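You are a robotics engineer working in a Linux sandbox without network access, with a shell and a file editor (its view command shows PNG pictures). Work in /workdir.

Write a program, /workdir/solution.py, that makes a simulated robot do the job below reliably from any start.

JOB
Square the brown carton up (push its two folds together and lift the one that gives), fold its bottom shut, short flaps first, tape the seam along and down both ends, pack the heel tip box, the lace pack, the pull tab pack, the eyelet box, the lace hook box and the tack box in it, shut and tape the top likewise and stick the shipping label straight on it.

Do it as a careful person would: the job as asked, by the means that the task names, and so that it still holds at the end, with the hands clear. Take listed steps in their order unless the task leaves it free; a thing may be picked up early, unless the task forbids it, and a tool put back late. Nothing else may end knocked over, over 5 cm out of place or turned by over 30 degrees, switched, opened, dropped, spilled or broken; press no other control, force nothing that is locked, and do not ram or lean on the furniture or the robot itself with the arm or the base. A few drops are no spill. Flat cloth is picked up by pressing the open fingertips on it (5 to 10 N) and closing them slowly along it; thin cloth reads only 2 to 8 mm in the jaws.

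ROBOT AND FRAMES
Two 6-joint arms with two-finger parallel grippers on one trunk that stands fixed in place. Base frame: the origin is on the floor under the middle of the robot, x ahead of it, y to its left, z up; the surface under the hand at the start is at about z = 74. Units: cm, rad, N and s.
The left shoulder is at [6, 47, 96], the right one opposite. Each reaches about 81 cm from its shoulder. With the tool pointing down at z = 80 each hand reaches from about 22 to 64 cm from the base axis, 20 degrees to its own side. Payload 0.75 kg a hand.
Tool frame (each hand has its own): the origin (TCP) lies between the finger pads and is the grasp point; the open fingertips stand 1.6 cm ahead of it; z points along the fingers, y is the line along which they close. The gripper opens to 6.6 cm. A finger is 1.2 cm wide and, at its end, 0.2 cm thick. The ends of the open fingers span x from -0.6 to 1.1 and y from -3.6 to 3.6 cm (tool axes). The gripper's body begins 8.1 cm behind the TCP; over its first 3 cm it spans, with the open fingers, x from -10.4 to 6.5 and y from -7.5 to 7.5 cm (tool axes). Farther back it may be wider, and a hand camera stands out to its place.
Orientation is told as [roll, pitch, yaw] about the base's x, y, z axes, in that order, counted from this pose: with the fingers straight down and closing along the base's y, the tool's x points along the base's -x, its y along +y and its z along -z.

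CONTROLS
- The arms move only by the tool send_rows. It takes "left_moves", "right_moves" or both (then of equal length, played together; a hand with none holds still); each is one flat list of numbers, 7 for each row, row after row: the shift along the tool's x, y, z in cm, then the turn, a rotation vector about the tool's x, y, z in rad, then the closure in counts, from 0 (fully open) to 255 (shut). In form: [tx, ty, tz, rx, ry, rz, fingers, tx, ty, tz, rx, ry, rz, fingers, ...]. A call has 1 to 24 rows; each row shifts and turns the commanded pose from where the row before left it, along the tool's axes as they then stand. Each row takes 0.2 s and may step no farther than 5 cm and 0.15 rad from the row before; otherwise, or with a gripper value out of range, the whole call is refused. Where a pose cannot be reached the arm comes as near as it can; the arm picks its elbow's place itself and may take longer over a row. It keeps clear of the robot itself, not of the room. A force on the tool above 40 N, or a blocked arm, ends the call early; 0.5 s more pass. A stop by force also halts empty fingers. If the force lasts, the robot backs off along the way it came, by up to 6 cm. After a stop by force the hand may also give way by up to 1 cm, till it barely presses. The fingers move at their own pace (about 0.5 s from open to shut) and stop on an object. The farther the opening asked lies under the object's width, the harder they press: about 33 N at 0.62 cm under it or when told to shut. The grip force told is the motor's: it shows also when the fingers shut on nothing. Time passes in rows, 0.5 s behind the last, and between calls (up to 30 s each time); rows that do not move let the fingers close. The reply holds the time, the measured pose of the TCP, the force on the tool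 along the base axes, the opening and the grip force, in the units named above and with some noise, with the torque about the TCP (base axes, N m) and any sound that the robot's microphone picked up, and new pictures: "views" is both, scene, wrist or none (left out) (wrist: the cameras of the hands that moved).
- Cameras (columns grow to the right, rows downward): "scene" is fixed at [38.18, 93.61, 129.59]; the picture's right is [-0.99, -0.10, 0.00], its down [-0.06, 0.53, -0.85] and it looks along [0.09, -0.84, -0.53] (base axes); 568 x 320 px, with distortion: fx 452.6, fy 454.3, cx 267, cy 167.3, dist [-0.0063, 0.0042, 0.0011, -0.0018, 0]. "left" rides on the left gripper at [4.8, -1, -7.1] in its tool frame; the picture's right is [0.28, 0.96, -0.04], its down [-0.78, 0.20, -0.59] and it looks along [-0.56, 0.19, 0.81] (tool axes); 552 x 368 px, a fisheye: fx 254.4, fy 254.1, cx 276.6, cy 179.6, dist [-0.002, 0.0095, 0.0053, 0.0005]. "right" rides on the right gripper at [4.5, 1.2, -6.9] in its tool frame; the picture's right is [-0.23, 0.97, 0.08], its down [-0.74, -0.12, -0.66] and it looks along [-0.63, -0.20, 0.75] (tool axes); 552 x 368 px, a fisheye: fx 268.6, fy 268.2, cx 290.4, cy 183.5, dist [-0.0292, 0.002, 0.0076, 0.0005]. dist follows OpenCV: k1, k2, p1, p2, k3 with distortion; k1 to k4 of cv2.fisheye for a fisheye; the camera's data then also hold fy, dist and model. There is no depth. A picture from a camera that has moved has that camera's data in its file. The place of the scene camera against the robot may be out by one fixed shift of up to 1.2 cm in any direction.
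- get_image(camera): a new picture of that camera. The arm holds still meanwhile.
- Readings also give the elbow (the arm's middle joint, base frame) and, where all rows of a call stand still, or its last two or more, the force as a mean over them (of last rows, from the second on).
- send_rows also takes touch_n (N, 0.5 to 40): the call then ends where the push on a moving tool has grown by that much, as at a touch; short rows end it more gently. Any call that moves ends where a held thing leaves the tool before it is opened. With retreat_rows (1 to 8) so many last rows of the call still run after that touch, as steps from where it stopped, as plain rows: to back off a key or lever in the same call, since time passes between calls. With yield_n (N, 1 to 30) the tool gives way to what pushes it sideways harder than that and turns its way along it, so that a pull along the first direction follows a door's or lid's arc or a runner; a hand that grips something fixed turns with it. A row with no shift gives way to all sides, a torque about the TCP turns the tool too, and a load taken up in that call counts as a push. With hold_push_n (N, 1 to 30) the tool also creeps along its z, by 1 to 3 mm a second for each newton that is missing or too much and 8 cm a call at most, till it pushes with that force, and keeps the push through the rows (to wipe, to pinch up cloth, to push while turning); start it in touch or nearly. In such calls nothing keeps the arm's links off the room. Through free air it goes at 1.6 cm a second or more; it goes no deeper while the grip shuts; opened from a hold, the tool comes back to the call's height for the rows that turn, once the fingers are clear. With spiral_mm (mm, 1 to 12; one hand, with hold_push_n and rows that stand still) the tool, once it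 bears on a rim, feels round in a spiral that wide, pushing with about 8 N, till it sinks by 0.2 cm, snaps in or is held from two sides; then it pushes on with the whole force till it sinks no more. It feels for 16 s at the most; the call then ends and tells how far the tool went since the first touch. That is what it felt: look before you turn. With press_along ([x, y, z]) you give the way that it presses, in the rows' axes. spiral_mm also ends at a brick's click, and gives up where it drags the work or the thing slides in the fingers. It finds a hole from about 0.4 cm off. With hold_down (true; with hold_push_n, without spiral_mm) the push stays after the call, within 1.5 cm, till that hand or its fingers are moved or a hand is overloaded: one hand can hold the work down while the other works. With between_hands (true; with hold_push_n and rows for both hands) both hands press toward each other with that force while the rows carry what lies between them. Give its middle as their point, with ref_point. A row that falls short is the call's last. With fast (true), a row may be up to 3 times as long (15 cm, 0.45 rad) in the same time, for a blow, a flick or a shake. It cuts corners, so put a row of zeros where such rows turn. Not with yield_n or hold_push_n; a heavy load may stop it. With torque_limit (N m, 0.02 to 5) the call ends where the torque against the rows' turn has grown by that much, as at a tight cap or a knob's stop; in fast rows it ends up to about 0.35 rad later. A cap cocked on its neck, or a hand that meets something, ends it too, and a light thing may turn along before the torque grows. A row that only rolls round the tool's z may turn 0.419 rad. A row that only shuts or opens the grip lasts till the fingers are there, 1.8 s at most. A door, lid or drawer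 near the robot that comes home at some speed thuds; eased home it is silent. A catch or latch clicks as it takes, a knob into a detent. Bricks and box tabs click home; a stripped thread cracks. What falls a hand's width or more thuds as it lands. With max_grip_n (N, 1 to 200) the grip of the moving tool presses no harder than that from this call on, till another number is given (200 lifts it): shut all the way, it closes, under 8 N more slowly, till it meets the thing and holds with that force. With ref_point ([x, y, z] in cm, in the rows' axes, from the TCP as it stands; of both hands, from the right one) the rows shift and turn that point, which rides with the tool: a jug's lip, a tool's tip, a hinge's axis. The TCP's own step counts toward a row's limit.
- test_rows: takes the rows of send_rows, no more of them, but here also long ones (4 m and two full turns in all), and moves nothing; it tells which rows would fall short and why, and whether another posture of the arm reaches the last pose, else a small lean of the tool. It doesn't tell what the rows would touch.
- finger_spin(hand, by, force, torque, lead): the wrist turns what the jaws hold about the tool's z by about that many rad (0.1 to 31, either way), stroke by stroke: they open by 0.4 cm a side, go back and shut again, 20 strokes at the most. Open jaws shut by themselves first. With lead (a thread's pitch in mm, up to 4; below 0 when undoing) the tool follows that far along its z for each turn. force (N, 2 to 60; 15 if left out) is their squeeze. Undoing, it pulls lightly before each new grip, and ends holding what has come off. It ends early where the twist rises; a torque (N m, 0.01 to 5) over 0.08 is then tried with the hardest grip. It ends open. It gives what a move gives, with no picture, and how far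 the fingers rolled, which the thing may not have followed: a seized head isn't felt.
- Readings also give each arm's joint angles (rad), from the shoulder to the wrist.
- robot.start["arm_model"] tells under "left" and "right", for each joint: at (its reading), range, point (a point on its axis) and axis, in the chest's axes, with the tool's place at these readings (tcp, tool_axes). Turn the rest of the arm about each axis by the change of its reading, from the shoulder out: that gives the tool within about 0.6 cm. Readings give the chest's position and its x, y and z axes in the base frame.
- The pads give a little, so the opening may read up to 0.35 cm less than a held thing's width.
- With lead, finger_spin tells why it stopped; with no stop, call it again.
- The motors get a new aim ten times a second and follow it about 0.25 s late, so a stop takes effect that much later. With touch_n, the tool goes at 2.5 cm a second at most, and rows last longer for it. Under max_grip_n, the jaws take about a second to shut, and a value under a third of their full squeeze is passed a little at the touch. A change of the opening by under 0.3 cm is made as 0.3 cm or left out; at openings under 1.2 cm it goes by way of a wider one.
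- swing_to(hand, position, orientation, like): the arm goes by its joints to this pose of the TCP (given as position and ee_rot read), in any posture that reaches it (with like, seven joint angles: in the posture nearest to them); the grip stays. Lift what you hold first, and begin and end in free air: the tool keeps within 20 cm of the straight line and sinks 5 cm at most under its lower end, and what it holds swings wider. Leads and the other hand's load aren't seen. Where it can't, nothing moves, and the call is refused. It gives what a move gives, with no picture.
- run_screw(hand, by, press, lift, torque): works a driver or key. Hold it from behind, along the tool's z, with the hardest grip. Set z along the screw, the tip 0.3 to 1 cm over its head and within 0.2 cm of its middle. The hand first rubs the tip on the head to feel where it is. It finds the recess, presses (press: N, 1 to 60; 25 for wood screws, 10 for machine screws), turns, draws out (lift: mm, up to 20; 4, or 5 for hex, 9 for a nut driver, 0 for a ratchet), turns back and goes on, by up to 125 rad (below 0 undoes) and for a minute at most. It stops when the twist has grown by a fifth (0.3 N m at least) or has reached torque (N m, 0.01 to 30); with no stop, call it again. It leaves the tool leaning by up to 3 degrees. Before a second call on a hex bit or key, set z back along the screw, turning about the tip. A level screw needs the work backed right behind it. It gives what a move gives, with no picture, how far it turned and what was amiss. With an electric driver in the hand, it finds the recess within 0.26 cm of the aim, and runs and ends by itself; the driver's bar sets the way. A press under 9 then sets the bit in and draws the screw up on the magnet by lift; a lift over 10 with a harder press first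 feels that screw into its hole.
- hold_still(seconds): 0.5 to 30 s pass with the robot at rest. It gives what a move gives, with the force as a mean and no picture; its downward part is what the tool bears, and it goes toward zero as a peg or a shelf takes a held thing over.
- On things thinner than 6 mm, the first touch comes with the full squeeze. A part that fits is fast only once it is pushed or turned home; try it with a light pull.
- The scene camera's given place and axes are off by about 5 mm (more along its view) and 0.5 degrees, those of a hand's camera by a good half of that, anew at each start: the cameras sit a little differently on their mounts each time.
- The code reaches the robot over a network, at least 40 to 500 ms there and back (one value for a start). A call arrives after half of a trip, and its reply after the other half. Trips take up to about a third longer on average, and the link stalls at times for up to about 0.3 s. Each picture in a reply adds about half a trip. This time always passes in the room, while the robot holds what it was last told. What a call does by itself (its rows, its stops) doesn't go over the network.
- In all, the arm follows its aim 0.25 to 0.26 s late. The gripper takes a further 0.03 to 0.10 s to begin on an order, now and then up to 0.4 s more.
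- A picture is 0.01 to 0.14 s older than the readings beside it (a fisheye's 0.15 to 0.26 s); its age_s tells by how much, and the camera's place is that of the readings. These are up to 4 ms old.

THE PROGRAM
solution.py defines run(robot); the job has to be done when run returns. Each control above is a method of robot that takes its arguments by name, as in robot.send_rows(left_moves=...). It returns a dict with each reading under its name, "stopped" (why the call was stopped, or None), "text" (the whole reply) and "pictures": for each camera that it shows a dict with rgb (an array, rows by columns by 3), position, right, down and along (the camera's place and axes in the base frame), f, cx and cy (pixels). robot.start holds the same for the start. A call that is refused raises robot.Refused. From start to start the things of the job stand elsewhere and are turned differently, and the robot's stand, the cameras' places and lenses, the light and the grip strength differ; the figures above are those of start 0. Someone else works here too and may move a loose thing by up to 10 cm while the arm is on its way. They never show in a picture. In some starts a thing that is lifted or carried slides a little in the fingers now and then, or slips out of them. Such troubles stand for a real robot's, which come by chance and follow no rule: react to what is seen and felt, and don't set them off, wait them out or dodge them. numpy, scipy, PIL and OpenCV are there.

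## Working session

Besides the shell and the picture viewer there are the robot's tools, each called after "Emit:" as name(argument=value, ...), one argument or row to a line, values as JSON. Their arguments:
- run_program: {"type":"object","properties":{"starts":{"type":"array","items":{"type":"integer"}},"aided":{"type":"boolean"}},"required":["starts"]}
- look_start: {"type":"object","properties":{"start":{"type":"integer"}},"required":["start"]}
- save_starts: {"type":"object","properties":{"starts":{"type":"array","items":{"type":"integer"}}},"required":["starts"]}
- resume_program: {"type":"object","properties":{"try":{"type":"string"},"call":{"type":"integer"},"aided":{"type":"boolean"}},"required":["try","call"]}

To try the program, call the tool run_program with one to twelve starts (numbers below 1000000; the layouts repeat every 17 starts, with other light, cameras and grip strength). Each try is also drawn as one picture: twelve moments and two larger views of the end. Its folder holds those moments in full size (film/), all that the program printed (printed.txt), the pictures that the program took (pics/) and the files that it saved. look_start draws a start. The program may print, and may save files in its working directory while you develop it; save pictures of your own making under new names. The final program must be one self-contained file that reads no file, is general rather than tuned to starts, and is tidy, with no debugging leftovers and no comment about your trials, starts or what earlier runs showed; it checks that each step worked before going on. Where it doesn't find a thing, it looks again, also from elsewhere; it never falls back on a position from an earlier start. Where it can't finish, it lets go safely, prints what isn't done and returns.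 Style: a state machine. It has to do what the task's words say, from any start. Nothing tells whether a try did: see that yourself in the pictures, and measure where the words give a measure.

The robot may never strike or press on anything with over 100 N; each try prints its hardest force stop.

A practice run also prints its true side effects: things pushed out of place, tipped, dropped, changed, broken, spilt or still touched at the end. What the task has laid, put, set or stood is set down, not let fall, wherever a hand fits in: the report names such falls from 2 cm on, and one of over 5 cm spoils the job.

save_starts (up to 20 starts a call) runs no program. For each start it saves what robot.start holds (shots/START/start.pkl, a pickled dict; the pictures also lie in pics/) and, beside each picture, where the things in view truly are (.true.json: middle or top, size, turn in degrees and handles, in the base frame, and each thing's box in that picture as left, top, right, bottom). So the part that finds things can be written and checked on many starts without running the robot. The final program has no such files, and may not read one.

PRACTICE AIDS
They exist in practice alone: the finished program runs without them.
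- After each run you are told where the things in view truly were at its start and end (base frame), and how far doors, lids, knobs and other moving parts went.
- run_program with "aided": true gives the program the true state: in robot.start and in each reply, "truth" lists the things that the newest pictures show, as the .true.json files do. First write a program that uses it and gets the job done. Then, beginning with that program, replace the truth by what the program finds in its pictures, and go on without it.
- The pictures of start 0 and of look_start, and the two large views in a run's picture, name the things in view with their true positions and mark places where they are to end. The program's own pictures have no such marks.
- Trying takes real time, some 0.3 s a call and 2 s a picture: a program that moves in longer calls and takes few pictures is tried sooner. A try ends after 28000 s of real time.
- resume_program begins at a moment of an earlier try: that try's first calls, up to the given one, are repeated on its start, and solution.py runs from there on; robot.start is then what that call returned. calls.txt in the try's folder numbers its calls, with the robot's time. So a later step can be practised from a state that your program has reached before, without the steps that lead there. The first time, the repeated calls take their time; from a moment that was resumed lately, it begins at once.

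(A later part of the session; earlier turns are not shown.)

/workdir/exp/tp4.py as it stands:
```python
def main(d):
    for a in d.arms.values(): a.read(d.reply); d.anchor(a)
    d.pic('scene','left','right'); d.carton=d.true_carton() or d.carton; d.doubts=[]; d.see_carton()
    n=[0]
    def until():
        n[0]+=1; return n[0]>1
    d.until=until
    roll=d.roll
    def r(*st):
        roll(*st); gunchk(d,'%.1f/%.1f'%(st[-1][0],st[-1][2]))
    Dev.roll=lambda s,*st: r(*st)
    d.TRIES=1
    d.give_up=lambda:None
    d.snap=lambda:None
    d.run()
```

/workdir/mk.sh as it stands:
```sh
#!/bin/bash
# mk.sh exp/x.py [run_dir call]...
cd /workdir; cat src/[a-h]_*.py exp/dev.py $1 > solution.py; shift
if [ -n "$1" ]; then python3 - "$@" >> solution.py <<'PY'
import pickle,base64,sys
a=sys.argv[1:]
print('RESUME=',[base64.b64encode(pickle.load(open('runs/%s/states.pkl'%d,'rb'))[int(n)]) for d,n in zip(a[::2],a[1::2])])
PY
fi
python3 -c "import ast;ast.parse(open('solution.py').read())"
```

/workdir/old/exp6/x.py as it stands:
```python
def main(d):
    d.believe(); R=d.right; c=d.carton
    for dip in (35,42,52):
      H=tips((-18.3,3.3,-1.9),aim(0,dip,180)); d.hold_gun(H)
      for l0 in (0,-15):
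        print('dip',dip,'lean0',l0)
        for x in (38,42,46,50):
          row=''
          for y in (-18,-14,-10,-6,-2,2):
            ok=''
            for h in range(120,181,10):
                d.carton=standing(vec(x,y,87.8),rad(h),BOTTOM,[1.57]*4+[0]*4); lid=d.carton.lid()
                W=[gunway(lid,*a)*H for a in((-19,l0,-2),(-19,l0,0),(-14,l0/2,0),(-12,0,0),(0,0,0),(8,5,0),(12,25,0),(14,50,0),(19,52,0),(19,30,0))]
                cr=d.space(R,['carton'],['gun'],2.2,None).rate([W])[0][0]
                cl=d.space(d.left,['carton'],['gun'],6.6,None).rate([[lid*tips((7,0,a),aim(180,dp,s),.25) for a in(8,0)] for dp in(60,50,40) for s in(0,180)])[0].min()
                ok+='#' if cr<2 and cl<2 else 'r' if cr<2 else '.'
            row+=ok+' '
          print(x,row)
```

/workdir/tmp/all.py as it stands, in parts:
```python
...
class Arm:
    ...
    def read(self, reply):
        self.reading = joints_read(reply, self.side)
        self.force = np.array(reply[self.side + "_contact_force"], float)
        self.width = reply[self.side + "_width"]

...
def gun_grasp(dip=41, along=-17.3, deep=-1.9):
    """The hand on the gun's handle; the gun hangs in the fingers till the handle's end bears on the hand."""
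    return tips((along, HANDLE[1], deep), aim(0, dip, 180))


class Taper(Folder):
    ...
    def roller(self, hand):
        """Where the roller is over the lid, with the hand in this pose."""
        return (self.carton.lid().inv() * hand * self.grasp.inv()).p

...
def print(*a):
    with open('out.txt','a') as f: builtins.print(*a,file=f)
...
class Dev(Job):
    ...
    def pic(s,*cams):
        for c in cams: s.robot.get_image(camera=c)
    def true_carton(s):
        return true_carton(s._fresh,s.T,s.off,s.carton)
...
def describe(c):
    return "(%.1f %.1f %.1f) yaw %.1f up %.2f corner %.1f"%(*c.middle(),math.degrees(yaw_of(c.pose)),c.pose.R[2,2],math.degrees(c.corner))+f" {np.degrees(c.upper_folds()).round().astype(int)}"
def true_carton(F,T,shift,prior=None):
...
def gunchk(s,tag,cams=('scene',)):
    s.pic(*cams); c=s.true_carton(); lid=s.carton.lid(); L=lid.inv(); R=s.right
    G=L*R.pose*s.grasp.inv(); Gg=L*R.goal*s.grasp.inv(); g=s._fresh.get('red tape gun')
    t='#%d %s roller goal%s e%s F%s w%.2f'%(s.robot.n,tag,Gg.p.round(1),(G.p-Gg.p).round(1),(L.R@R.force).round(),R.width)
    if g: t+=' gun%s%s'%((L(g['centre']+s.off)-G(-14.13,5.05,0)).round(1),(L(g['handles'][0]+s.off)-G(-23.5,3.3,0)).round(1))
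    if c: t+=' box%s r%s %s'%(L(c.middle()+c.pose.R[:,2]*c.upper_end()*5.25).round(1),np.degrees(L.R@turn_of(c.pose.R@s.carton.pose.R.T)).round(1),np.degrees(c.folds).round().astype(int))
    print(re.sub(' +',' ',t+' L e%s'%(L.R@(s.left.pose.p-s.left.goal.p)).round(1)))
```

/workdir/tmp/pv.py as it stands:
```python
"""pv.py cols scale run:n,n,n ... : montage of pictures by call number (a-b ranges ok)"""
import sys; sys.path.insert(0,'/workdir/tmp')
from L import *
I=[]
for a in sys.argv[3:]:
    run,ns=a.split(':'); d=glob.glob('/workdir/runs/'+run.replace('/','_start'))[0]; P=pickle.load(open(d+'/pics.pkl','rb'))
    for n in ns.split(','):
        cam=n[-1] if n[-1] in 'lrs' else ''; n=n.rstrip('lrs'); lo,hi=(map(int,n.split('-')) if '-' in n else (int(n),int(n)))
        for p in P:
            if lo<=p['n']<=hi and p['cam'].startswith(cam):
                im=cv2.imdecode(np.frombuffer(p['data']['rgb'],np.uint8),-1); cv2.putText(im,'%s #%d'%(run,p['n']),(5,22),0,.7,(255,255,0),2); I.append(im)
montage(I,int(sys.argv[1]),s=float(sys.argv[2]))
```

```bash
cd /workdir && cat runs/122_start340/printed.txt; echo; grep "^==" runs/123_start340/out.txt | tr '\n' ';'; echo; ls runs/122_start340/pics | grep png | sed 's/.png//; s/_left/l/; s/_right/r/; s/_scene/s/' | tr '\n' ' '; cat tmp/fm.py tmp/cn.py
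```

```text
tape: the roller has slipped off the flaps
tape: the roller has slipped off the flaps
tape: the tape does not run along the seam and down both ends
tape: the tape does not run along the seam and down both ends
pack: stopped in row 3 (left hand): the held thing left the tool; the commanded pose is now the measured one
tape: the roller has slipped off the flaps

== survey #0 t0 real0 cpu0;== take_stock #56 t111 real85 cpu3;== square_up #63 t125 real112 cpu16;== stand #83 t178 real165 cpu17;== shut_short_flaps #96 t204 real193 cpu20;== shut_long_flaps #117 t260 real249 cpu33;== tape #140 t328 real323 cpu53;== turn #213 t482 real481 cpu58;== pack #238 t541 real542 cpu62;== pack #254 t570 real572 cpu65;== pack #270 t599 real602 cpu67;== pack #288 t639 real638 cpu70;== pack #308 t674 real674 cpu72;== pack #324 t709 real711 cpu78;== shut_short_flaps #343 t743 real742 cpu80;== shut_long_flaps #366 t834 real875 cpu145;== tape #402 t948 real1029 cpu182;== stick_label #477 t1104 real1245 cpu187;== finish #533 t1192 real1345 cpu189;
000l 000r 000s 004l 005r 006s 009l 010r 013l 014r 018l 020l 023l 025l 029l 032l 034l 037l 043r 045r 049r 052r 056r 058r 062r 065r 071l 073l 076l 080s 097l 098r 099s 1011l 1012r 1013s 1015r 101s 111l 112r 113s 115s 124l 125r 126s 129s 135l 136r 137s 141s 150l 151r 152s 155s 161l 162r 163s 165r 168r 181l 183l 187s 244l 245r 246s 248r 250r 263l 265l 268s 323l 324r 325s 327r 329r 338l 340l 344s 414l 415r 416s 420l 421r 427l 428r 429s 431r 434r 443l 445l 449s 497l 498r 499s 501l 502r 508l 509r 510s 512r 515s 522l 523r 524s 526r 535l 537l 540s 591l 592r 593s 597l 598r 601s 613l 614r 615s 618s 628l 629r 630s 632l 634l 645l 646r 647s 649l 650s 652l 653s 655l 656s 658l 660l 665s 671l 672s 674l 677l 683s 689l 690s 692l 695l 700s 706l 707s 709l 711l 717s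 723l 724s 726l 728l 733s 739l 740s 742l 744l 749s 755l 756s 759s 767l 768r 769s 772s 777l 778r 779s 783s 790l 791r 792s 795s 803l 804r 805s 808s 814l 815r 816s 818r 821r 831l 833l 836s 880l 881r 882s 884r 886r 897l 899l 902s 949l 950r 951s 954l 955r 957r 960r 970r 971s 983s 995l 996r 997s 999r import sys,cv2,numpy as np
cols=int(sys.argv[1]); sc=float(sys.argv[2]); ims=[]
for a in sys.argv[3:]:
    d,ns=a.split(':'); r,s=d.split('/')
    for n in ns.split(','):
        im=cv2.imread('runs/%s_start%s/pics/%03d_%s.png'%(r,s,int(n[:-1]),{'l':'left','r':'right','s':'scene'}[n[-1]]))
        c=np.zeros((368,568,3),np.uint8); im=im[:368,:568]; c[:im.shape[0],:im.shape[1]]=im
        c=cv2.resize(c,None,fx=sc,fy=sc,interpolation=cv2.INTER_AREA); cv2.putText(c,s+' '+n,(3,14),0,0.5,(0,255,255),1); ims.append(c)
while len(ims)%cols: ims.append(ims[0]*0)
cv2.imwrite('tmp/m.png',np.vstack([np.hstack(ims[i:i+cols]) for i in range(0,len(ims),cols)]))
import sys,os
d='runs/'+sys.argv[1]; pics=sorted(f[:-4] for f in os.listdir(d+'/pics') if f.endswith('png') and not f.startswith('000'))
calls=[l.split() for l in open(d+'/calls.txt') if 'get_image' in l]
for p,c in zip(pics,calls):
    if p[:3] in sys.argv[2:]: print(p,c)
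```

```bash
cd /workdir && python3 tmp/cn.py 122_start340 163 187 244 816 836 880; ./mk.sh exp/tp4.py 123_start340 140; python3 tmp/fm.py 4 0.65 122/340:187s,244l,245r,246s,323l,325s,414l,416s,420l,421r,501l,502r,597l,598r,880l,882s
```

```text
163_scene ['154', '371.7', 's', 'get_image']
187_scene ['215', '484.3', 's', 'get_image']
244_left ['217', '486.2', 's', 'get_image']
816_scene ['789', '1702.4', 's', 'get_image']
836_scene ['840', '1797.2', 's', 'get_image']
880_left ['842', '1799.1', 's', 'get_image']
```

View /workdir/tmp/m.png

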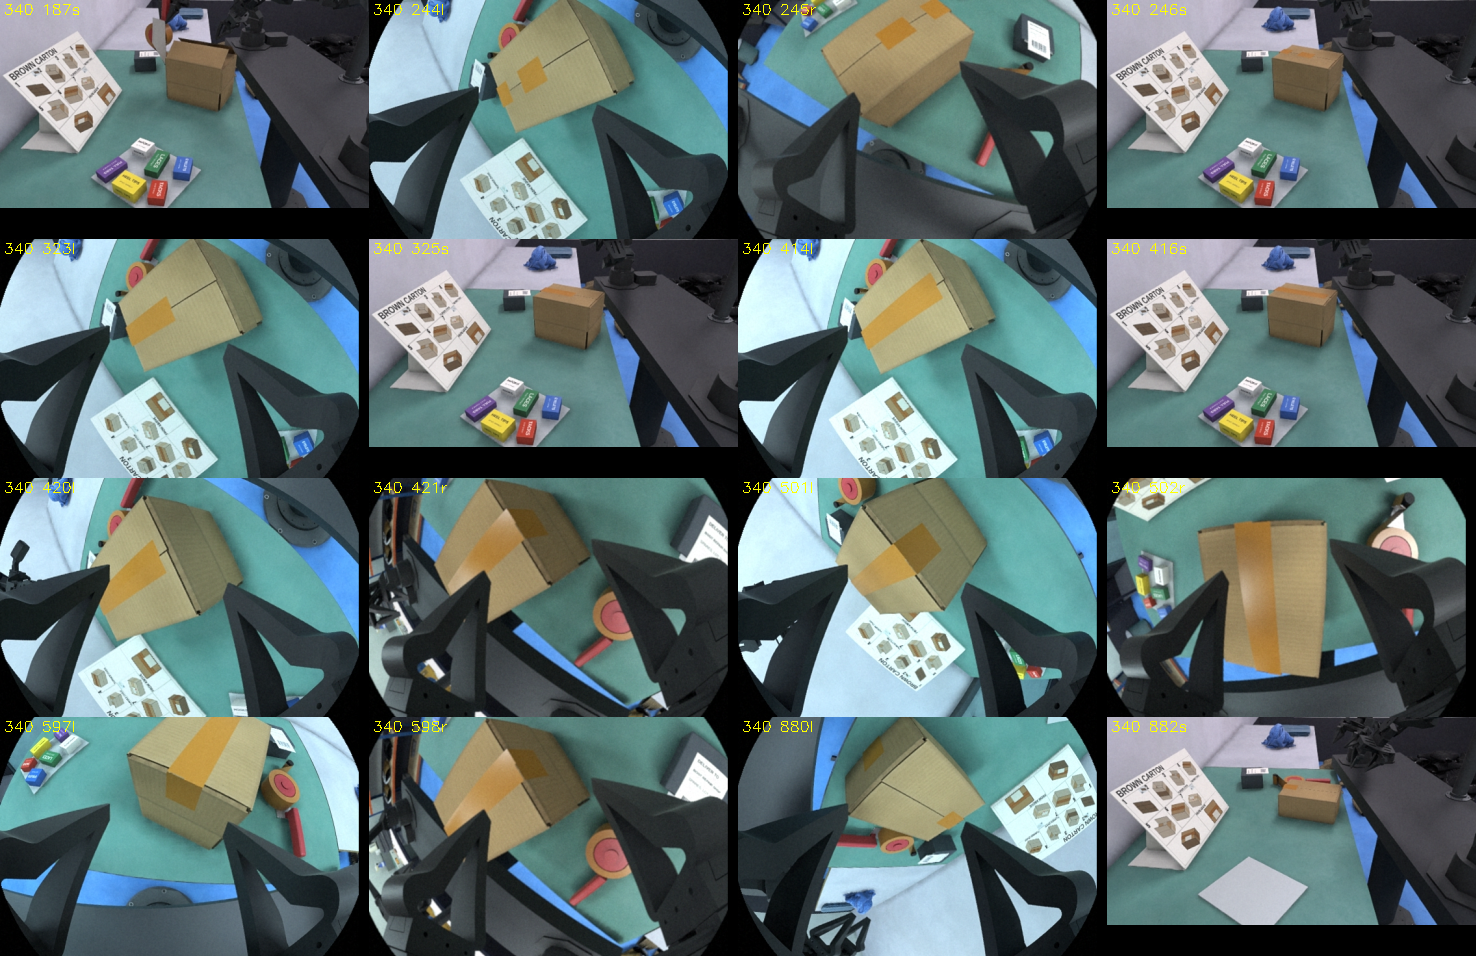

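```bash
cd /workdir && cat > tmp/cn.py <<'E'
import sys,os
d='runs/'+sys.argv[1]; pics=sorted((f[:-4] for f in os.listdir(d+'/pics') if f.endswith('png') and not f.startswith('000')),key=lambda f:int(f.split('_')[0]))
calls=[l.split() for l in open(d+'/calls.txt') if 'get_image' in l]
for p,c in zip(pics,calls):
    if p.split('_')[0] in sys.argv[2:]: print(p,c)
E
python3 tmp/cn.py 122_start340 163 187 244 816 836 880; ./mk.sh exp/tp4.py 123_start340 140
```

```text
163_scene ['136', '329.7', 's', 'get_image']
187_scene ['158', '382.4', 's', 'get_image']
244_left ['211', '479.7', 's', 'get_image']
816_scene ['772', '1667.4', 's', 'get_image']
836_scene ['792', '1712.4', 's', 'get_image']
880_left ['836', '1792.6', 's', 'get_image']
```

Emit:
resume_program(
  try="122_start340",
  call=136,
  aided=true,
)

```text
start 340: the program ran to its end; ended at 491 s after 105 calls; force stops 0; side effects: none; picture: runs/130_start340/film.png
truly, at the start (base frame, cm): brown carton middle [41.6, 9.6, 74.2], turned -88.0 degrees; heel tip box middle [66.9, 41.7, 76.5], turned 143.0 degrees; brown carton inside top [37.1, 9.4, 82.9], turned -88.0 degrees; lace pack middle [59.5, 33.4, 75.9], turned 64.0 degrees; pull tab pack middle [72.6, 34.2, 75.8], turned 44.0 degrees; eyelet box middle [52.0, 36.4, 76.2], turned 74.0 degrees; lace hook box middle [63.9, 26.4, 76.2], turned 145.0 degrees; tack box middle [59.4, 44.3, 76.1], turned 78.0 degrees; shipping label middle [61.9, -42.9, 81.6], turned -89.0 degrees; brown carton back bottom flap middle [32.7, -7.7, 75.2], turned to 0.0 degrees (shut 90.0, open 0.0); brown carton back wall middle [42.1, -7.4, 75.2], turned to 178.0 degrees (shut 90.0, open 0.0); brown carton front bottom flap middle [32.2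, 9.3, 74.2], turned to 0.0 degrees (shut 90.0, open 0.0); brown carton left bottom flap middle [32.5, 12.8, 74.9], turned to 0.0 degrees (shut 90.0, open 0.0); brown carton left wall middle [41.5, 13.1, 74.9], turned to 2.0 degrees (shut 90.0, open 0.0); brown carton back top flap middle [51.5, -7.1, 75.2], turned to 0.0 degrees (shut 90.0, open 0.0); brown carton left top flap middle [50.5, 13.4, 74.9], turned to 0.0 degrees (shut 90.0, open 0.0)
truly, at the end (base frame, cm): brown carton middle [38.6, -18.1, 87.7], turned -28.0 degrees; heel tip box middle [66.9, 41.7, 76.5], turned 143.0 degrees; brown carton inside top [42.7, -10.5, 92.1], turned -28.0 degrees; lace pack middle [59.5, 33.4, 75.9], turned 64.0 degrees; pull tab pack middle [72.6, 34.2, 75.8], turned 44.0 degrees; eyelet box middle [52.0, 36.4, 76.2], turned 74.0 degrees; lace hook box middle [63.9, 26.4, 76.2], turned 145.0 degrees; tack box middle [59.4, 44.3, 76.1], turned 78.0 degrees; shipping label middle [61.9, -42.9, 81.6], turned -89.0 degrees; brown carton right bottom flap middle [49.7, -14.2, 92.4], turned to 90.0 degrees (shut 90.0, open 0.0); brown carton left bottom flap middle [35.8, -6.8, 92.4], turned to 90.0 degrees (shut 90.0, open 0.0); brown carton left wall middle [32.0, -4.8, 87.7], turned to 89.5 degrees (shut 90.0, open 0.0); brown carton right wall middle [53.5, -16.2, 87.7], turned to 89.5 degrees (shut 90.0, open 0.0); brown carton front bottom flap middle [40.6, -14.3, 92.7], turned to 90.2 degrees (shut 90.0, open 0.0); brown carton back bottom flap middle [44.8, -6.7, 92.7], turned to 90.3 degrees (shut 90.0, open 0.0); brown carton left top flap middle [32.0, -4.8, 78.7], turned to 0.0 degrees (shut 90.0, open 0.0)
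truly, parts that move: brown carton back bottom flap turns from 90 (shut) to 0 (open) degrees: 0 at the start, 0 to 90.3 on the way, 90.3 at the end; brown carton back wall turns from 90 (shut) to 0 (open) degrees: 178 at the start, 47.6 to 178 on the way, 90.5 at the end; brown carton front bottom flap turns from 90 (shut) to 0 (open) degrees: 0 at the start, -0.9 to 90.3 on the way, 90.2 at the end; brown carton left bottom flap turns from 90 (shut) to 0 (open) degrees: 0 at the start, -0.1 to 140 on the way, 90 at the end; brown carton left wall turns from 90 (shut) to 0 (open) degrees: 2 at the start, 2 to 132.4 on the way, 89.5 at the end; brown carton back top flap turns from 90 (shut) to 0 (open) degrees: 0 at the start, 0 to 1.1 on the way, 0.9 at the end; brown carton left top flap turns from 90 (shut) to 0 (open) degrees: 0 at the start, 0 to 0 on the way, 0 at the end; brown carton front top flap turns from 90 (shut) to 0 (open) degrees: 0 at the start, 0 to 1.9 on the way, 0.9 at the end
```

```bash
cd /workdir && cat runs/130_start340/out.txt | sed 's/ \[[-0-9 ]*\] L e.*//' | cut -c1-170 | head -90
```

```text
   carton share 0.91
       seen  (40.8 -9.1 87.8) yaw -32.3 up -1.00 corner 90.0 [51 87 51 89]
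== tape #149 t333 real8 cpu3
   search tape gun 0.8854961832061069 [ 53.58 -40.19  76.89]
   #151 begin take_gun cost 2.2 choice 60 ['r']
   confirm tape gun 0.7903225806451613 [0.21 0.09 0.01] 0.0022651582633050754
   #161 begin see_grasp cost 0.0 choice 9 ['r']
   grasp [ 41.57 -17.38  -1.98   0.03  -0.    -0.  ] 0.89375
       TRUE gun [ 0.14 -0.03  0.27] [0.06 0.07 0.29]
   #167 begin run_tape cost 0.3 choice 0.13859360789753342 ['l', 'r']
   pressed [(24, np.float64(2.9))]
#180 -20.0/2.0 roller goal[-11.6 0. -5.6] e[-1.9 0.4 -0.4] F[-4. -0. -1.] w2.19 gun[0. 0.1 0.1][0.2 0.1 0.1] box[-0.1 0.2 -0. ] r[-0. 0. -0.]
   wall -20.0 press 2.0 given 1.9 [-13.4   0.4  -6. ]
   TXT 181 heard: rip
#182 -17.5/2.0 roller goal[-11.6 0. -3.1] e[-1.7 0.3 -0. ] F[ -7. -1. -12.] w2.19 gun[-0. 0.1 0.1][0.2 0.1 0. ] box[-0.1 0.2 -0. ] r[-0. 0. 0.]
#184 -17.5/2.4 roller goal[-11.1 0. -3.1] e[-1.8 0.4 0.2] F[ -3. 1. -12.] w2.23 gun[-0. 0.1 0.1][ 0.3 0.1 -0.1] box[-0.1 0.2 -0. ] r[-0. 0. 0.]
#186 -17.5/2.8 roller goal[-10.8 0. -3.1] e[-2.1 0.4 0.2] F[-2. 3. -9.] w2.23 gun[-0. 0. 0.1][ 0.4 0.1 -0.1] box[-0.1 0.2 -0. ] r[-0. -0. -0.]
   wall -17.5 press 2.8 given 2.1 [-12.9   0.4  -2.9]
   TXT 187 heard: rip
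#188 -15.0/2.8 roller goal[-10.8 0. -0.6] e[-2.1 0.5 0.2] F[ -7. -1. -13.] w2.23 gun[-0.1 0.1 0.1][ 0.4 0.1 -0.1] box[-0.1 0.2 -0. ] r[-0. -0. -0.]
   wall -15.0 press 2.8 given 2.1 [-12.8   0.5  -0.4]
#190 -11.0/-0.3 roller goal[-11. 0. 1.5] e[-0. -0.2 -0. ] F[ -9. -20. 3.] w2.18 gun[ 0.1 0.1 -0. ][ 0.1 0.1 -0.1] box[-0.1 0.2 -0. ] r[-0. -0. -0.]
   TXT 191 heard: rip
#192 -11.0/2.0 roller goal[-11. 0.5 -0.8] e[-0.2 -1.2 2. ] F[-5. -9. 21.] w2.18 gun[ 0.1 0.2 -0.1][-0. -0.1 -0. ] box[-0.1 0.2 -0. ] r[ 0.1 -0. 0. ]
   wall -11.0 press 2.0 given 2.0 [-11.2  -0.7   1.2]
   TXT 193 heard: rip
#194 -7.0/2.0 roller goal[-7. 0.5 -0.8] e[-0.6 -0.5 2. ] F[ -7. -14. 9.] w2.18 gun[ 0.2 0.2 -0.1][ 0.1 -0.1 -0. ] box[-0.1 0.2 -0. ] r[-0. -0. -0.]
   wall -7.0 press 2.0 given 2.0 [-7.6  0.   1.2]
   TXT 195 heard: rip
#196 -3.5/2.0 roller goal[-3.5 0.5 -0.8] e[-0.3 -0.5 2. ] F[ -5. -10. 6.] w2.18 gun[ 0.1 0.2 -0.1][ 0. -0.1 -0.1] box[-0.1 0.2 -0. ] r[-0. -0. -0.]
   wall -3.5 press 2.0 given 2.0 [-3.8  0.1  1.2]
   TXT 197 heard: rip
#198 0.0/2.0 roller goal[ 0. 0.5 -0.8] e[-0.2 -0.4 1.9] F[ -5. -14. 11.] w2.18 gun[0.1 0.2 0.1][-0. -0. 0.] box[-0.1 0.2 -0. ] r[-0. -0. -0.]
   wall 0.0 press 2.0 given 1.9 [-0.2  0.2  1.1]
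   TXT 199 heard: rip
   pressed [(13, np.float64(1.8))]
   TXT 205 heard: rip
#206 3.7/2.0 roller goal[ 3.7 0.5 -0.8] e[-0.4 -0.7 2. ] F[ -3. -13. 11.] w2.18 gun[ 0.1 0.1 -0.1][-0. -0.1 -0. ] box[-0. -0.1 -0. ] r[ 0.2 -0. -0.1]
   wall 3.7 press 2.0 given 2.0 [ 3.3 -0.2  1.2]
   TXT 207 heard: rip
#208 7.4/2.0 roller goal[ 7.4 0.5 -0.8] e[-0.3 -0.9 1.9] F[ -3. -15. 8.] w2.18 gun[ 0.1 0.1 -0. ][ 0.1 -0.1 -0. ] box[-0. -0.1 -0. ] r[ 0.2 -0. -0.1]
   wall 7.4 press 2.0 given 1.9 [ 7.1 -0.4  1.1]
   TXT 209 heard: rip, rip
#210 11.0/2.0 roller goal[11. 0.5 -0.8] e[-0.7 -0.9 1.9] F[-4. 11. 2.] w2.18 gun[0.1 0.1 0. ][-0. -0.1 0.1] box[-0.1 -0.2 -0. ] r[ 0.2 -0.1 -0.1]
   wall 11.0 press 2.0 given 1.9 [10.3 -0.4  1.1]
#213 15.2/-0.5 roller goal[14.1 0. -0.8] e[ 0.3 -0. -0.4] F[-10. 12. -7.] w2.18 gun[0. 0. 0.][-0.1 -0.2 0.1] box[-0.1 -0.1 -0. ] r[ 0.1 -0.1 -0.1]
   TXT 214 heard: rip
#215 15.2/2.0 roller goal[11.6 0. -0.8] e[ 1. 0. -0.5] F[ 17. -16. -4.] w2.19 gun[ 0. 0.1 -0. ][-0.1 -0.2 0.2] box[-0.7 -0.1 -0. ] r[ 0.1 -0. 1. ]
#217 15.2/2.9 roller goal[10.6 0. -0.8] e[ 1.2 -0. -0.4] F[12. -9. -3.] w2.19 gun[ 0. 0.1 -0.1][-0.2 -0.3 0.2] box[-1.5 -0.2 -0. ] r[ 0.2 -0. 2.3]
#219 15.2/3.7 roller goal[ 9.9 0. -0.8] e[ 1.3 -0.1 -0.3] F[5. 0. 1.] w2.21 gun[-0.1 0.1 -0.1][-0.2 -0.3 0.3] box[-2.1 -0.2 -0. ] r[ 0.1 -0.1 3.1]
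   TXT 220 heard: rip
#221 15.2/4.3 roller goal[ 9.3 0. -0.8] e[ 1.2 -0.1 -0.7] F[ 5. -1. 1.] w2.21 gun[ 0. 0.1 -0.2][-0.1 -0.3 0.2] box[-2.7 -0.2 -0. ] r[ 0.1 -0.1 4. ]
   wall 15.2 press 4.3 given 1.2 [10.4 -0.1 -1.5]
   TXT 222 heard: rip
#223 17.3/4.3 roller goal[ 9.3 0. -2.9] e[ 1. 0. -0.7] F[ 6. -1. 2.] w2.21 gun[ 0. 0.1 -0.2][-0.2 -0.2 0.2] box[-2.8 -0.2 -0. ] r[ 0.1 -0. 4.2]
   wall 17.3 press 4.3 given 1.0 [10.3  0.  -3.6]
#225 19.5/4.3 roller goal[ 9.3 0. -5.1] e[ 1.1 0. -0.6] F[ 6. -1. 2.] w2.21 gun[-0. 0.2 -0.1][-0.2 -0.3 0.2] box[-2.9 -0.3 0. ] r[ 0.2 -0. 4.2]
   wall 19.5 press 4.3 given 1.1 [10.3  0.  -5.7]
   TXT 226 heard: snap
#227 19.5/3.3 roller goal[10.3 0. -5.1] e[ 0.6 -0.2 0.2] F[ 10. -15. -1.] w2.21 gun[ 0.1 0.1 -0.1][-0.2 -0.2 0.2] box[-2.9 -0.3 -0. ] r[ 0.2 -0.1 4.3]
#230 14.0/-4.0 roller goal[17.4 0. 1.5] e[ 0.3 0.1 -0.3] F[-10. 15. -11.] w2.21 gun[ 0.1 0. -0.1][-0.2 -0.2 0.1] box[-2.9 -0.3 -0. ] r[ 0.2 -0.1 4.3]
   #231 begin put_gun_back cost 1.9 choice 75 ['r']
   carton share 0.80
       meant (40.8 -9.1 87.8) yaw -32.3 up -1.00 corner 90.0 [90 90 90 90]
       seen  (43.5 -10.3 87.8) yaw -28.1 up -1.00 corner 89.3 [ 85  80  96 103]
       TRUE  (43.4 -10.4 87.8) yaw -27.9 up -1.00 corner 89.5 [90 90 90 90]
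   tape [1.0, 1.0, 1.0]
== turn #245 t491 real167 cpu9
END #245 t491 real167
```

```bash
cd /workdir && sed -n 158,211p runs/122_start340/calls.txt | awk '{printf "%s:%.1f%s ", $1, $2-p, ($4=="send_rows"?"":"("$4")"); p=$2}'; cat > exp/rc2.py <<'E'
def main(d):
    for a in d.arms.values(): a.read(d.reply)
    d.pic('scene','left','right'); d.carton=d.true_carton() or d.carton; d.grasp=gun_grasp(); print(describe(d.carton))
    gunchk(d,'now'); print(d.roller(d.right.pose),d.right.force)
E
./mk.sh exp/rc2.py 123_start340 140; grep calibrated runs/123_start340/out.txt
```

```text
158:382.4(get_image) 159:2.7 160:0.7 161:0.8 162:0.8 163:0.7 164:0.8 165:0.8 166:1.3 167:0.8 168:1.8 169:1.8 170:2.5 171:1.6 172:1.6 173:2.1 174:1.6 175:2.6 176:1.6 177:2.1 178:2.1 179:1.8 180:1.6 181:2.2 182:1.7 183:2.6 184:1.8 185:0.7 186:1.4 187:3.8 188:3.4 189:1.6 190:0.8 191:0.7 192:0.8 193:2.2 194:1.7 195:2.4 196:1.8 197:2.4 198:1.7 199:2.8 200:2.4 201:1.6 202:5.3 203:5.4 204:1.1 205:1.6 206:1.4 207:1.5 208:1.4 209:1.6 210:3.1 211:0.2(get_image)    calibrated 0.66369087 0.9143126177024482 [42.24  9.71 -1.54 74.15] [ 1.77  0.48 -0.44 -4.75 -1.76 -1.58] [ 0.9   0.24 -0.6  -2.24 -1.31  0.01]
```

Emit:
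resume_program(
  try="122_start340",
  call=200,
  aided=true,
)

```text
start 340: the program ran to its end; ended at 456 s after 4 calls; force stops 0; side effects: order carton back bottom is still touched; order gun is still touched; picture: runs/131_start340/film.png
truly, at the start (base frame, cm): brown carton middle [41.6, 9.6, 74.2], turned -88.0 degrees; heel tip box middle [66.9, 41.7, 76.5], turned 143.0 degrees; brown carton inside top [37.1, 9.4, 82.9], turned -88.0 degrees; lace pack middle [59.5, 33.4, 75.9], turned 64.0 degrees; pull tab pack middle [72.6, 34.2, 75.8], turned 44.0 degrees; eyelet box middle [52.0, 36.4, 76.2], turned 74.0 degrees; lace hook box middle [63.9, 26.4, 76.2], turned 145.0 degrees; tack box middle [59.4, 44.3, 76.1], turned 78.0 degrees; shipping label middle [61.9, -42.9, 81.6], turned -89.0 degrees; brown carton back bottom flap middle [32.7, -7.7, 75.2], turned to 0.0 degrees (shut 90.0, open 0.0); brown carton back wall middle [42.1, -7.4, 75.2], turned to 178.0 degrees (shut 90.0, open 0.0); brown carton front bottom flap middle [32.2, 9.3, 74.2], turned to 0.0 degrees (shut 90.0, open 0.0); brown carton left bottom flap middle [32.5, 12.8, 74.9], turned to 0.0 degrees (shut 90.0, open 0.0); brown carton left wall middle [41.5, 13.1, 74.9], turned to 2.0 degrees (shut 90.0, open 0.0); brown carton back top flap middle [51.5, -7.1, 75.2], turned to 0.0 degrees (shut 90.0, open 0.0); brown carton left top flap middle [50.5, 13.4, 74.9], turned to 0.0 degrees (shut 90.0, open 0.0)
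truly, at the end (base frame, cm): brown carton middle [35.5, -16.5, 87.7], turned -32.0 degrees; heel tip box middle [66.9, 41.7, 76.5], turned 143.0 degrees; brown carton inside top [40.1, -9.2, 92.1], turned -32.0 degrees; lace pack middle [59.5, 33.4, 75.9], turned 64.0 degrees; pull tab pack middle [72.6, 34.2, 75.8], turned 44.0 degrees; eyelet box middle [52.0, 36.4, 76.2], turned 74.0 degrees; lace hook box middle [63.9, 26.4, 76.2], turned 145.0 degrees; tack box middle [59.4, 44.3, 76.1], turned 78.0 degrees; shipping label middle [61.9, -42.9, 81.6], turned -89.0 degrees; brown carton back bottom flap middle [42.6, -5.6, 92.7], turned to 90.3 degrees (shut 90.0, open 0.0); red tape gun middle [36.5, -6.7, 107.7], turned -113.0 degrees; brown carton back wall middle [44.9, -1.9, 87.7], turned to 90.5 degrees (shut 90.0, open 0.0); brown carton left bottom flap middle [33.5, -5.0, 92.3], turned to 90.9 degrees (shut 90.0, open 0.0); brown carton front bottom flap middle [37.8, -12.9, 92.7], turned to 90.3 degrees (shut 90.0, open 0.0); brown carton left wall middle [29.9, -2.7, 87.7], turned to 89.5 degrees (shut 90.0, open 0.0); brown carton back top flap middle [44.9, -1.9, 78.3], turned to -0.1 degrees (shut 90.0, open 0.0)
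truly, parts that move: brown carton back bottom flap turns from 90 (shut) to 0 (open) degrees: 0 at the start, 0 to 90.4 on the way, 90.3 at the end; brown carton back wall turns from 90 (shut) to 0 (open) degrees: 178 at the start, 89.8 to 178 on the way, 90.5 at the end; brown carton front bottom flap turns from 90 (shut) to 0 (open) degrees: 0 at the start, 0 to 90.4 on the way, 90.3 at the end; brown carton left bottom flap turns from 90 (shut) to 0 (open) degrees: 0 at the start, 0 to 91.8 on the way, 90.9 at the end; brown carton left wall turns from 90 (shut) to 0 (open) degrees: 2 at the start, 2 to 90.2 on the way, 89.5 at the end; brown carton back top flap turns from 90 (shut) to 0 (open) degrees: 0 at the start, -0.1 to 0 on the way, -0.1 at the end; brown carton left top flap turns from 90 (shut) to 0 (open) degrees: 0 at the start, 0 to 0 on the way, 0 at the end; brown carton right bottom flap turns from 90 (shut) to 0 (open) degrees: 87.7 at the start, 87.7 to 92 on the way, 91.1 at the end
```

```bash
cd /workdir && cat runs/131_start340/out.txt | cut -c1-250; python3 tmp/pv.py 3 0.9 131/340:0-200
```

```text
(40.8 -9.1 87.8) yaw -32.4 up -1.00 corner 89.5 [90 91 90 91]
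#144 now roller goal[12.1 -0.4 15.4] e[ -4.3 0.4 -16.7] F[ -1. -18. -1.] w2.18 gun[0.2 0.8 1.5][-0. -3.1 0.4] box[-0. -0. -0.] r[0. 0. 0.] [90 91 90 91 1 0 0 0] L e[-13.8 0.9 -16.1]
[ 7.81 -0.05 -1.3 ] [10.6 14.4 -1.5]
END #144 t456 real4
```

View /workdir/tmp/m.png

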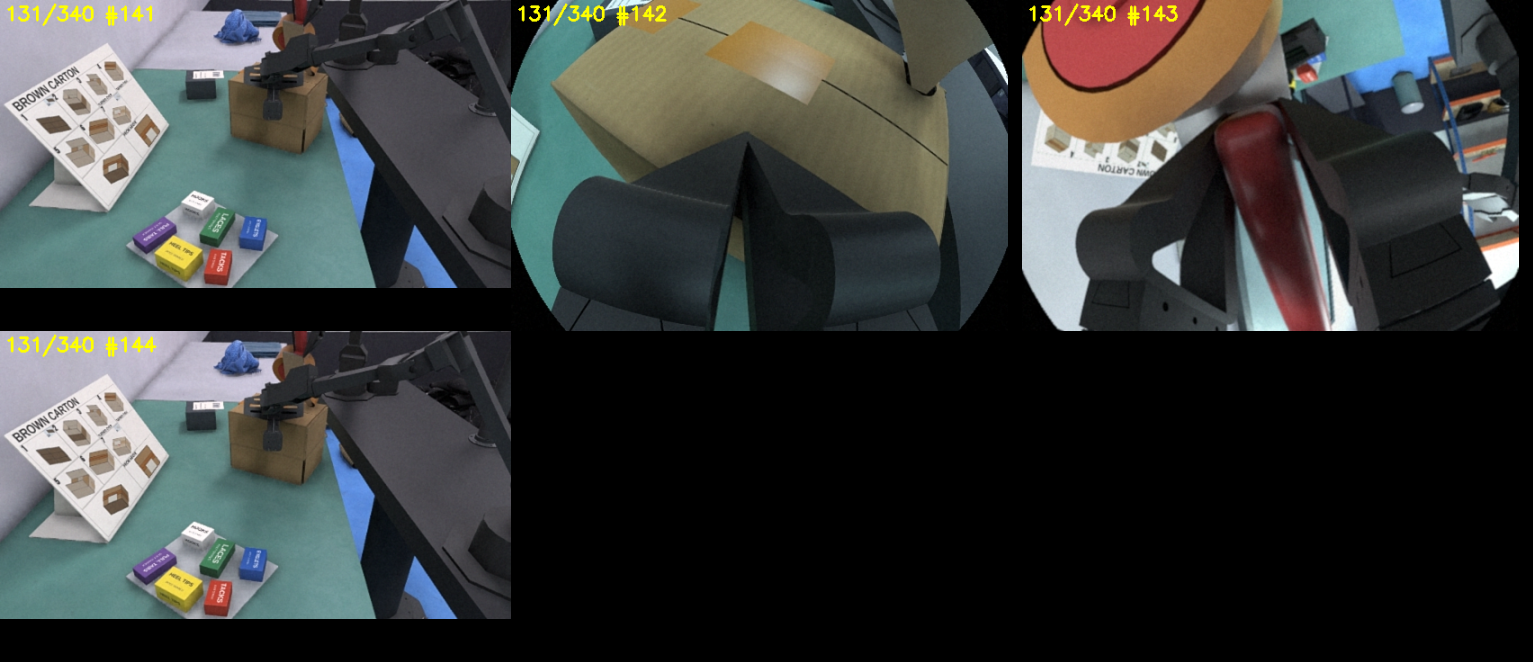

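Emit:
resume_program(
  try="122_start340",
  call=171,
  aided=true,
)

```text
start 340: the program ran to its end; ended at 400 s after 4 calls; force stops 0; side effects: order carton back bottom is still touched; order carton front bottom is still touched; order gun is still touched; picture: runs/132_start340/film.png
truly, at the start (base frame, cm): brown carton middle [41.6, 9.6, 74.2], turned -88.0 degrees; heel tip box middle [66.9, 41.7, 76.5], turned 143.0 degrees; brown carton inside top [37.1, 9.4, 82.9], turned -88.0 degrees; lace pack middle [59.5, 33.4, 75.9], turned 64.0 degrees; pull tab pack middle [72.6, 34.2, 75.8], turned 44.0 degrees; eyelet box middle [52.0, 36.4, 76.2], turned 74.0 degrees; lace hook box middle [63.9, 26.4, 76.2], turned 145.0 degrees; tack box middle [59.4, 44.3, 76.1], turned 78.0 degrees; shipping label middle [61.9, -42.9, 81.6], turned -89.0 degrees; brown carton back bottom flap middle [32.7, -7.7, 75.2], turned to 0.0 degrees (shut 90.0, open 0.0); brown carton back wall middle [42.1, -7.4, 75.2], turned to 178.0 degrees (shut 90.0, open 0.0); brown carton front bottom flap middle [32.2, 9.3, 74.2], turned to 0.0 degrees (shut 90.0, open 0.0); brown carton left bottom flap middle [32.5, 12.8, 74.9], turned to 0.0 degrees (shut 90.0, open 0.0); brown carton left wall middle [41.5, 13.1, 74.9], turned to 2.0 degrees (shut 90.0, open 0.0); brown carton back top flap middle [51.5, -7.1, 75.2], turned to 0.0 degrees (shut 90.0, open 0.0); brown carton left top flap middle [50.5, 13.4, 74.9], turned to 0.0 degrees (shut 90.0, open 0.0)
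truly, at the end (base frame, cm): brown carton middle [35.4, -16.7, 87.7], turned -32.0 degrees; heel tip box middle [66.9, 41.7, 76.5], turned 143.0 degrees; brown carton inside top [40.0, -9.4, 92.1], turned -32.0 degrees; lace pack middle [59.5, 33.4, 75.9], turned 64.0 degrees; pull tab pack middle [72.6, 34.2, 75.8], turned 44.0 degrees; eyelet box middle [52.0, 36.4, 76.2], turned 74.0 degrees; lace hook box middle [63.9, 26.4, 76.2], turned 145.0 degrees; tack box middle [59.4, 44.3, 76.1], turned 78.0 degrees; shipping label middle [61.9, -42.9, 81.6], turned -89.0 degrees; brown carton left bottom flap middle [33.4, -5.2, 92.4], turned to 90.1 degrees (shut 90.0, open 0.0); red tape gun middle [50.8, -15.8, 109.0], turned -38.0 degrees; brown carton left wall middle [29.8, -2.9, 87.7], turned to 89.5 degrees (shut 90.0, open 0.0); brown carton front bottom flap middle [37.7, -13.1, 92.7], turned to 90.2 degrees (shut 90.0, open 0.0); brown carton back bottom flap middle [42.5, -5.8, 92.7], turned to 90.3 degrees (shut 90.0, open 0.0); brown carton back wall middle [44.8, -2.1, 87.7], turned to 90.5 degrees (shut 90.0, open 0.0); brown carton right bottom flap middle [46.7, -13.6, 92.4], turned to 90.0 degrees (shut 90.0, open 0.0)
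truly, parts that move: brown carton back bottom flap turns from 90 (shut) to 0 (open) degrees: 0 at the start, 0 to 90.3 on the way, 90.3 at the end; brown carton back wall turns from 90 (shut) to 0 (open) degrees: 178 at the start, 89.8 to 178 on the way, 90.5 at the end; brown carton front bottom flap turns from 90 (shut) to 0 (open) degrees: 0 at the start, 0 to 90.3 on the way, 90.2 at the end; brown carton left bottom flap turns from 90 (shut) to 0 (open) degrees: 0 at the start, 0 to 90.1 on the way, 90.1 at the end; brown carton left wall turns from 90 (shut) to 0 (open) degrees: 2 at the start, 2 to 90.2 on the way, 89.5 at the end; brown carton back top flap turns from 90 (shut) to 0 (open) degrees: 0 at the start, 0 to 0 on the way, 0 at the end; brown carton left top flap turns from 90 (shut) to 0 (open) degrees: 0 at the start, 0 to 0 on the way, 0 at the end; brown carton right bottom flap turns from 90 (shut) to 0 (open) degrees: 87.7 at the start, 87.7 to 90 on the way, 90 at the end
```

Emit:
resume_program(
  try="122_start340",
  call=178,
  aided=true,
)

```text
start 340: the program ran to its end; ended at 414 s after 4 calls; force stops 0; side effects: order carton back bottom is still touched; order carton front bottom is still touched; order gun is still touched; picture: runs/133_start340/film.png
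truly, at the start (base frame, cm): brown carton middle [41.6, 9.6, 74.2], turned -88.0 degrees; heel tip box middle [66.9, 41.7, 76.5], turned 143.0 degrees; brown carton inside top [37.1, 9.4, 82.9], turned -88.0 degrees; lace pack middle [59.5, 33.4, 75.9], turned 64.0 degrees; pull tab pack middle [72.6, 34.2, 75.8], turned 44.0 degrees; eyelet box middle [52.0, 36.4, 76.2], turned 74.0 degrees; lace hook box middle [63.9, 26.4, 76.2], turned 145.0 degrees; tack box middle [59.4, 44.3, 76.1], turned 78.0 degrees; shipping label middle [61.9, -42.9, 81.6], turned -89.0 degrees; brown carton back bottom flap middle [32.7, -7.7, 75.2], turned to 0.0 degrees (shut 90.0, open 0.0); brown carton back wall middle [42.1, -7.4, 75.2], turned to 178.0 degrees (shut 90.0, open 0.0); brown carton front bottom flap middle [32.2, 9.3, 74.2], turned to 0.0 degrees (shut 90.0, open 0.0); brown carton left bottom flap middle [32.5, 12.8, 74.9], turned to 0.0 degrees (shut 90.0, open 0.0); brown carton left wall middle [41.5, 13.1, 74.9], turned to 2.0 degrees (shut 90.0, open 0.0); brown carton back top flap middle [51.5, -7.1, 75.2], turned to 0.0 degrees (shut 90.0, open 0.0); brown carton left top flap middle [50.5, 13.4, 74.9], turned to 0.0 degrees (shut 90.0, open 0.0)
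truly, at the end (base frame, cm): brown carton middle [35.4, -16.7, 87.7], turned -32.0 degrees; heel tip box middle [66.9, 41.7, 76.5], turned 143.0 degrees; brown carton inside top [40.0, -9.4, 92.1], turned -32.0 degrees; lace pack middle [59.5, 33.4, 75.9], turned 64.0 degrees; pull tab pack middle [72.6, 34.2, 75.8], turned 44.0 degrees; eyelet box middle [52.0, 36.4, 76.2], turned 74.0 degrees; lace hook box middle [63.9, 26.4, 76.2], turned 145.0 degrees; tack box middle [59.4, 44.3, 76.1], turned 78.0 degrees; shipping label middle [61.9, -42.9, 81.6], turned -89.0 degrees; brown carton left bottom flap middle [33.4, -5.2, 92.2], turned to 91.6 degrees (shut 90.0, open 0.0); red tape gun middle [47.9, -14.7, 108.9], turned -62.0 degrees; brown carton left wall middle [29.8, -2.9, 87.7], turned to 89.5 degrees (shut 90.0, open 0.0); brown carton front bottom flap middle [37.7, -13.1, 92.7], turned to 90.4 degrees (shut 90.0, open 0.0); brown carton back bottom flap middle [42.5, -5.8, 92.7], turned to 90.4 degrees (shut 90.0, open 0.0); brown carton back wall middle [44.8, -2.1, 87.7], turned to 90.5 degrees (shut 90.0, open 0.0); brown carton right bottom flap middle [46.8, -13.6, 92.2], turned to 92.0 degrees (shut 90.0, open 0.0)
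truly, parts that move: brown carton back bottom flap turns from 90 (shut) to 0 (open) degrees: 0 at the start, 0 to 90.4 on the way, 90.4 at the end; brown carton back wall turns from 90 (shut) to 0 (open) degrees: 178 at the start, 90.5 to 178 on the way, 90.5 at the end; brown carton front bottom flap turns from 90 (shut) to 0 (open) degrees: 0 at the start, 0 to 90.4 on the way, 90.4 at the end; brown carton left bottom flap turns from 90 (shut) to 0 (open) degrees: 0 at the start, 0 to 91.6 on the way, 91.6 at the end; brown carton left wall turns from 90 (shut) to 0 (open) degrees: 2 at the start, 2 to 89.5 on the way, 89.5 at the end; brown carton back top flap turns from 90 (shut) to 0 (open) degrees: 0 at the start, 0 to 0 on the way, 0 at the end; brown carton left top flap turns from 90 (shut) to 0 (open) degrees: 0 at the start, 0 to 0 on the way, 0 at the end; brown carton right bottom flap turns from 90 (shut) to 0 (open) degrees: 90 at the start, 90 to 92 on the way, 92 at the end
```

```bash
cd /workdir && cat runs/13[23]_start340/out.txt | cut -c1-250; python3 tmp/pv.py 4 0.7 132/340:142-143 133/340:142-143
```

```text
(40.7 -9.3 87.8) yaw -32.3 up -1.00 corner 89.5 [90 90 90 90]
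#144 now roller goal[12.1 -0.7 15.4] e[-23.1 0.8 -14.6] F[-2. -3. 15.] w2.18 gun[ 0.2 -0.2 0.3][ 0.1 -0.2 0.3] box[-0. 0. -0.] r[0. 0. 0.] [90 90 90 90 1 0 0 0] L e[ -7.6 9. -15.5]
[-10.99   0.18   0.8 ] [ 3.2  2.1 15.5]
END #144 t400 real4
(40.7 -9.3 87.8) yaw -32.3 up -1.00 corner 89.5 [90 92 90 92]
#144 now roller goal[12.2 -0.7 15.4] e[-19.5 1.4 -14.8] F[ -6. -14. 8.] w2.18 gun[0.3 0. 0.6][ 0.1 -0.6 0.6] box[ 0. 0. -0.] r[0. 0. 0.] [90 92 90 92 1 0 0 0] L e[ -7.7 9.1 -15.5]
[-7.35  0.78  0.59] [12.9  8.3  8.3]
END #144 t413 real3
```

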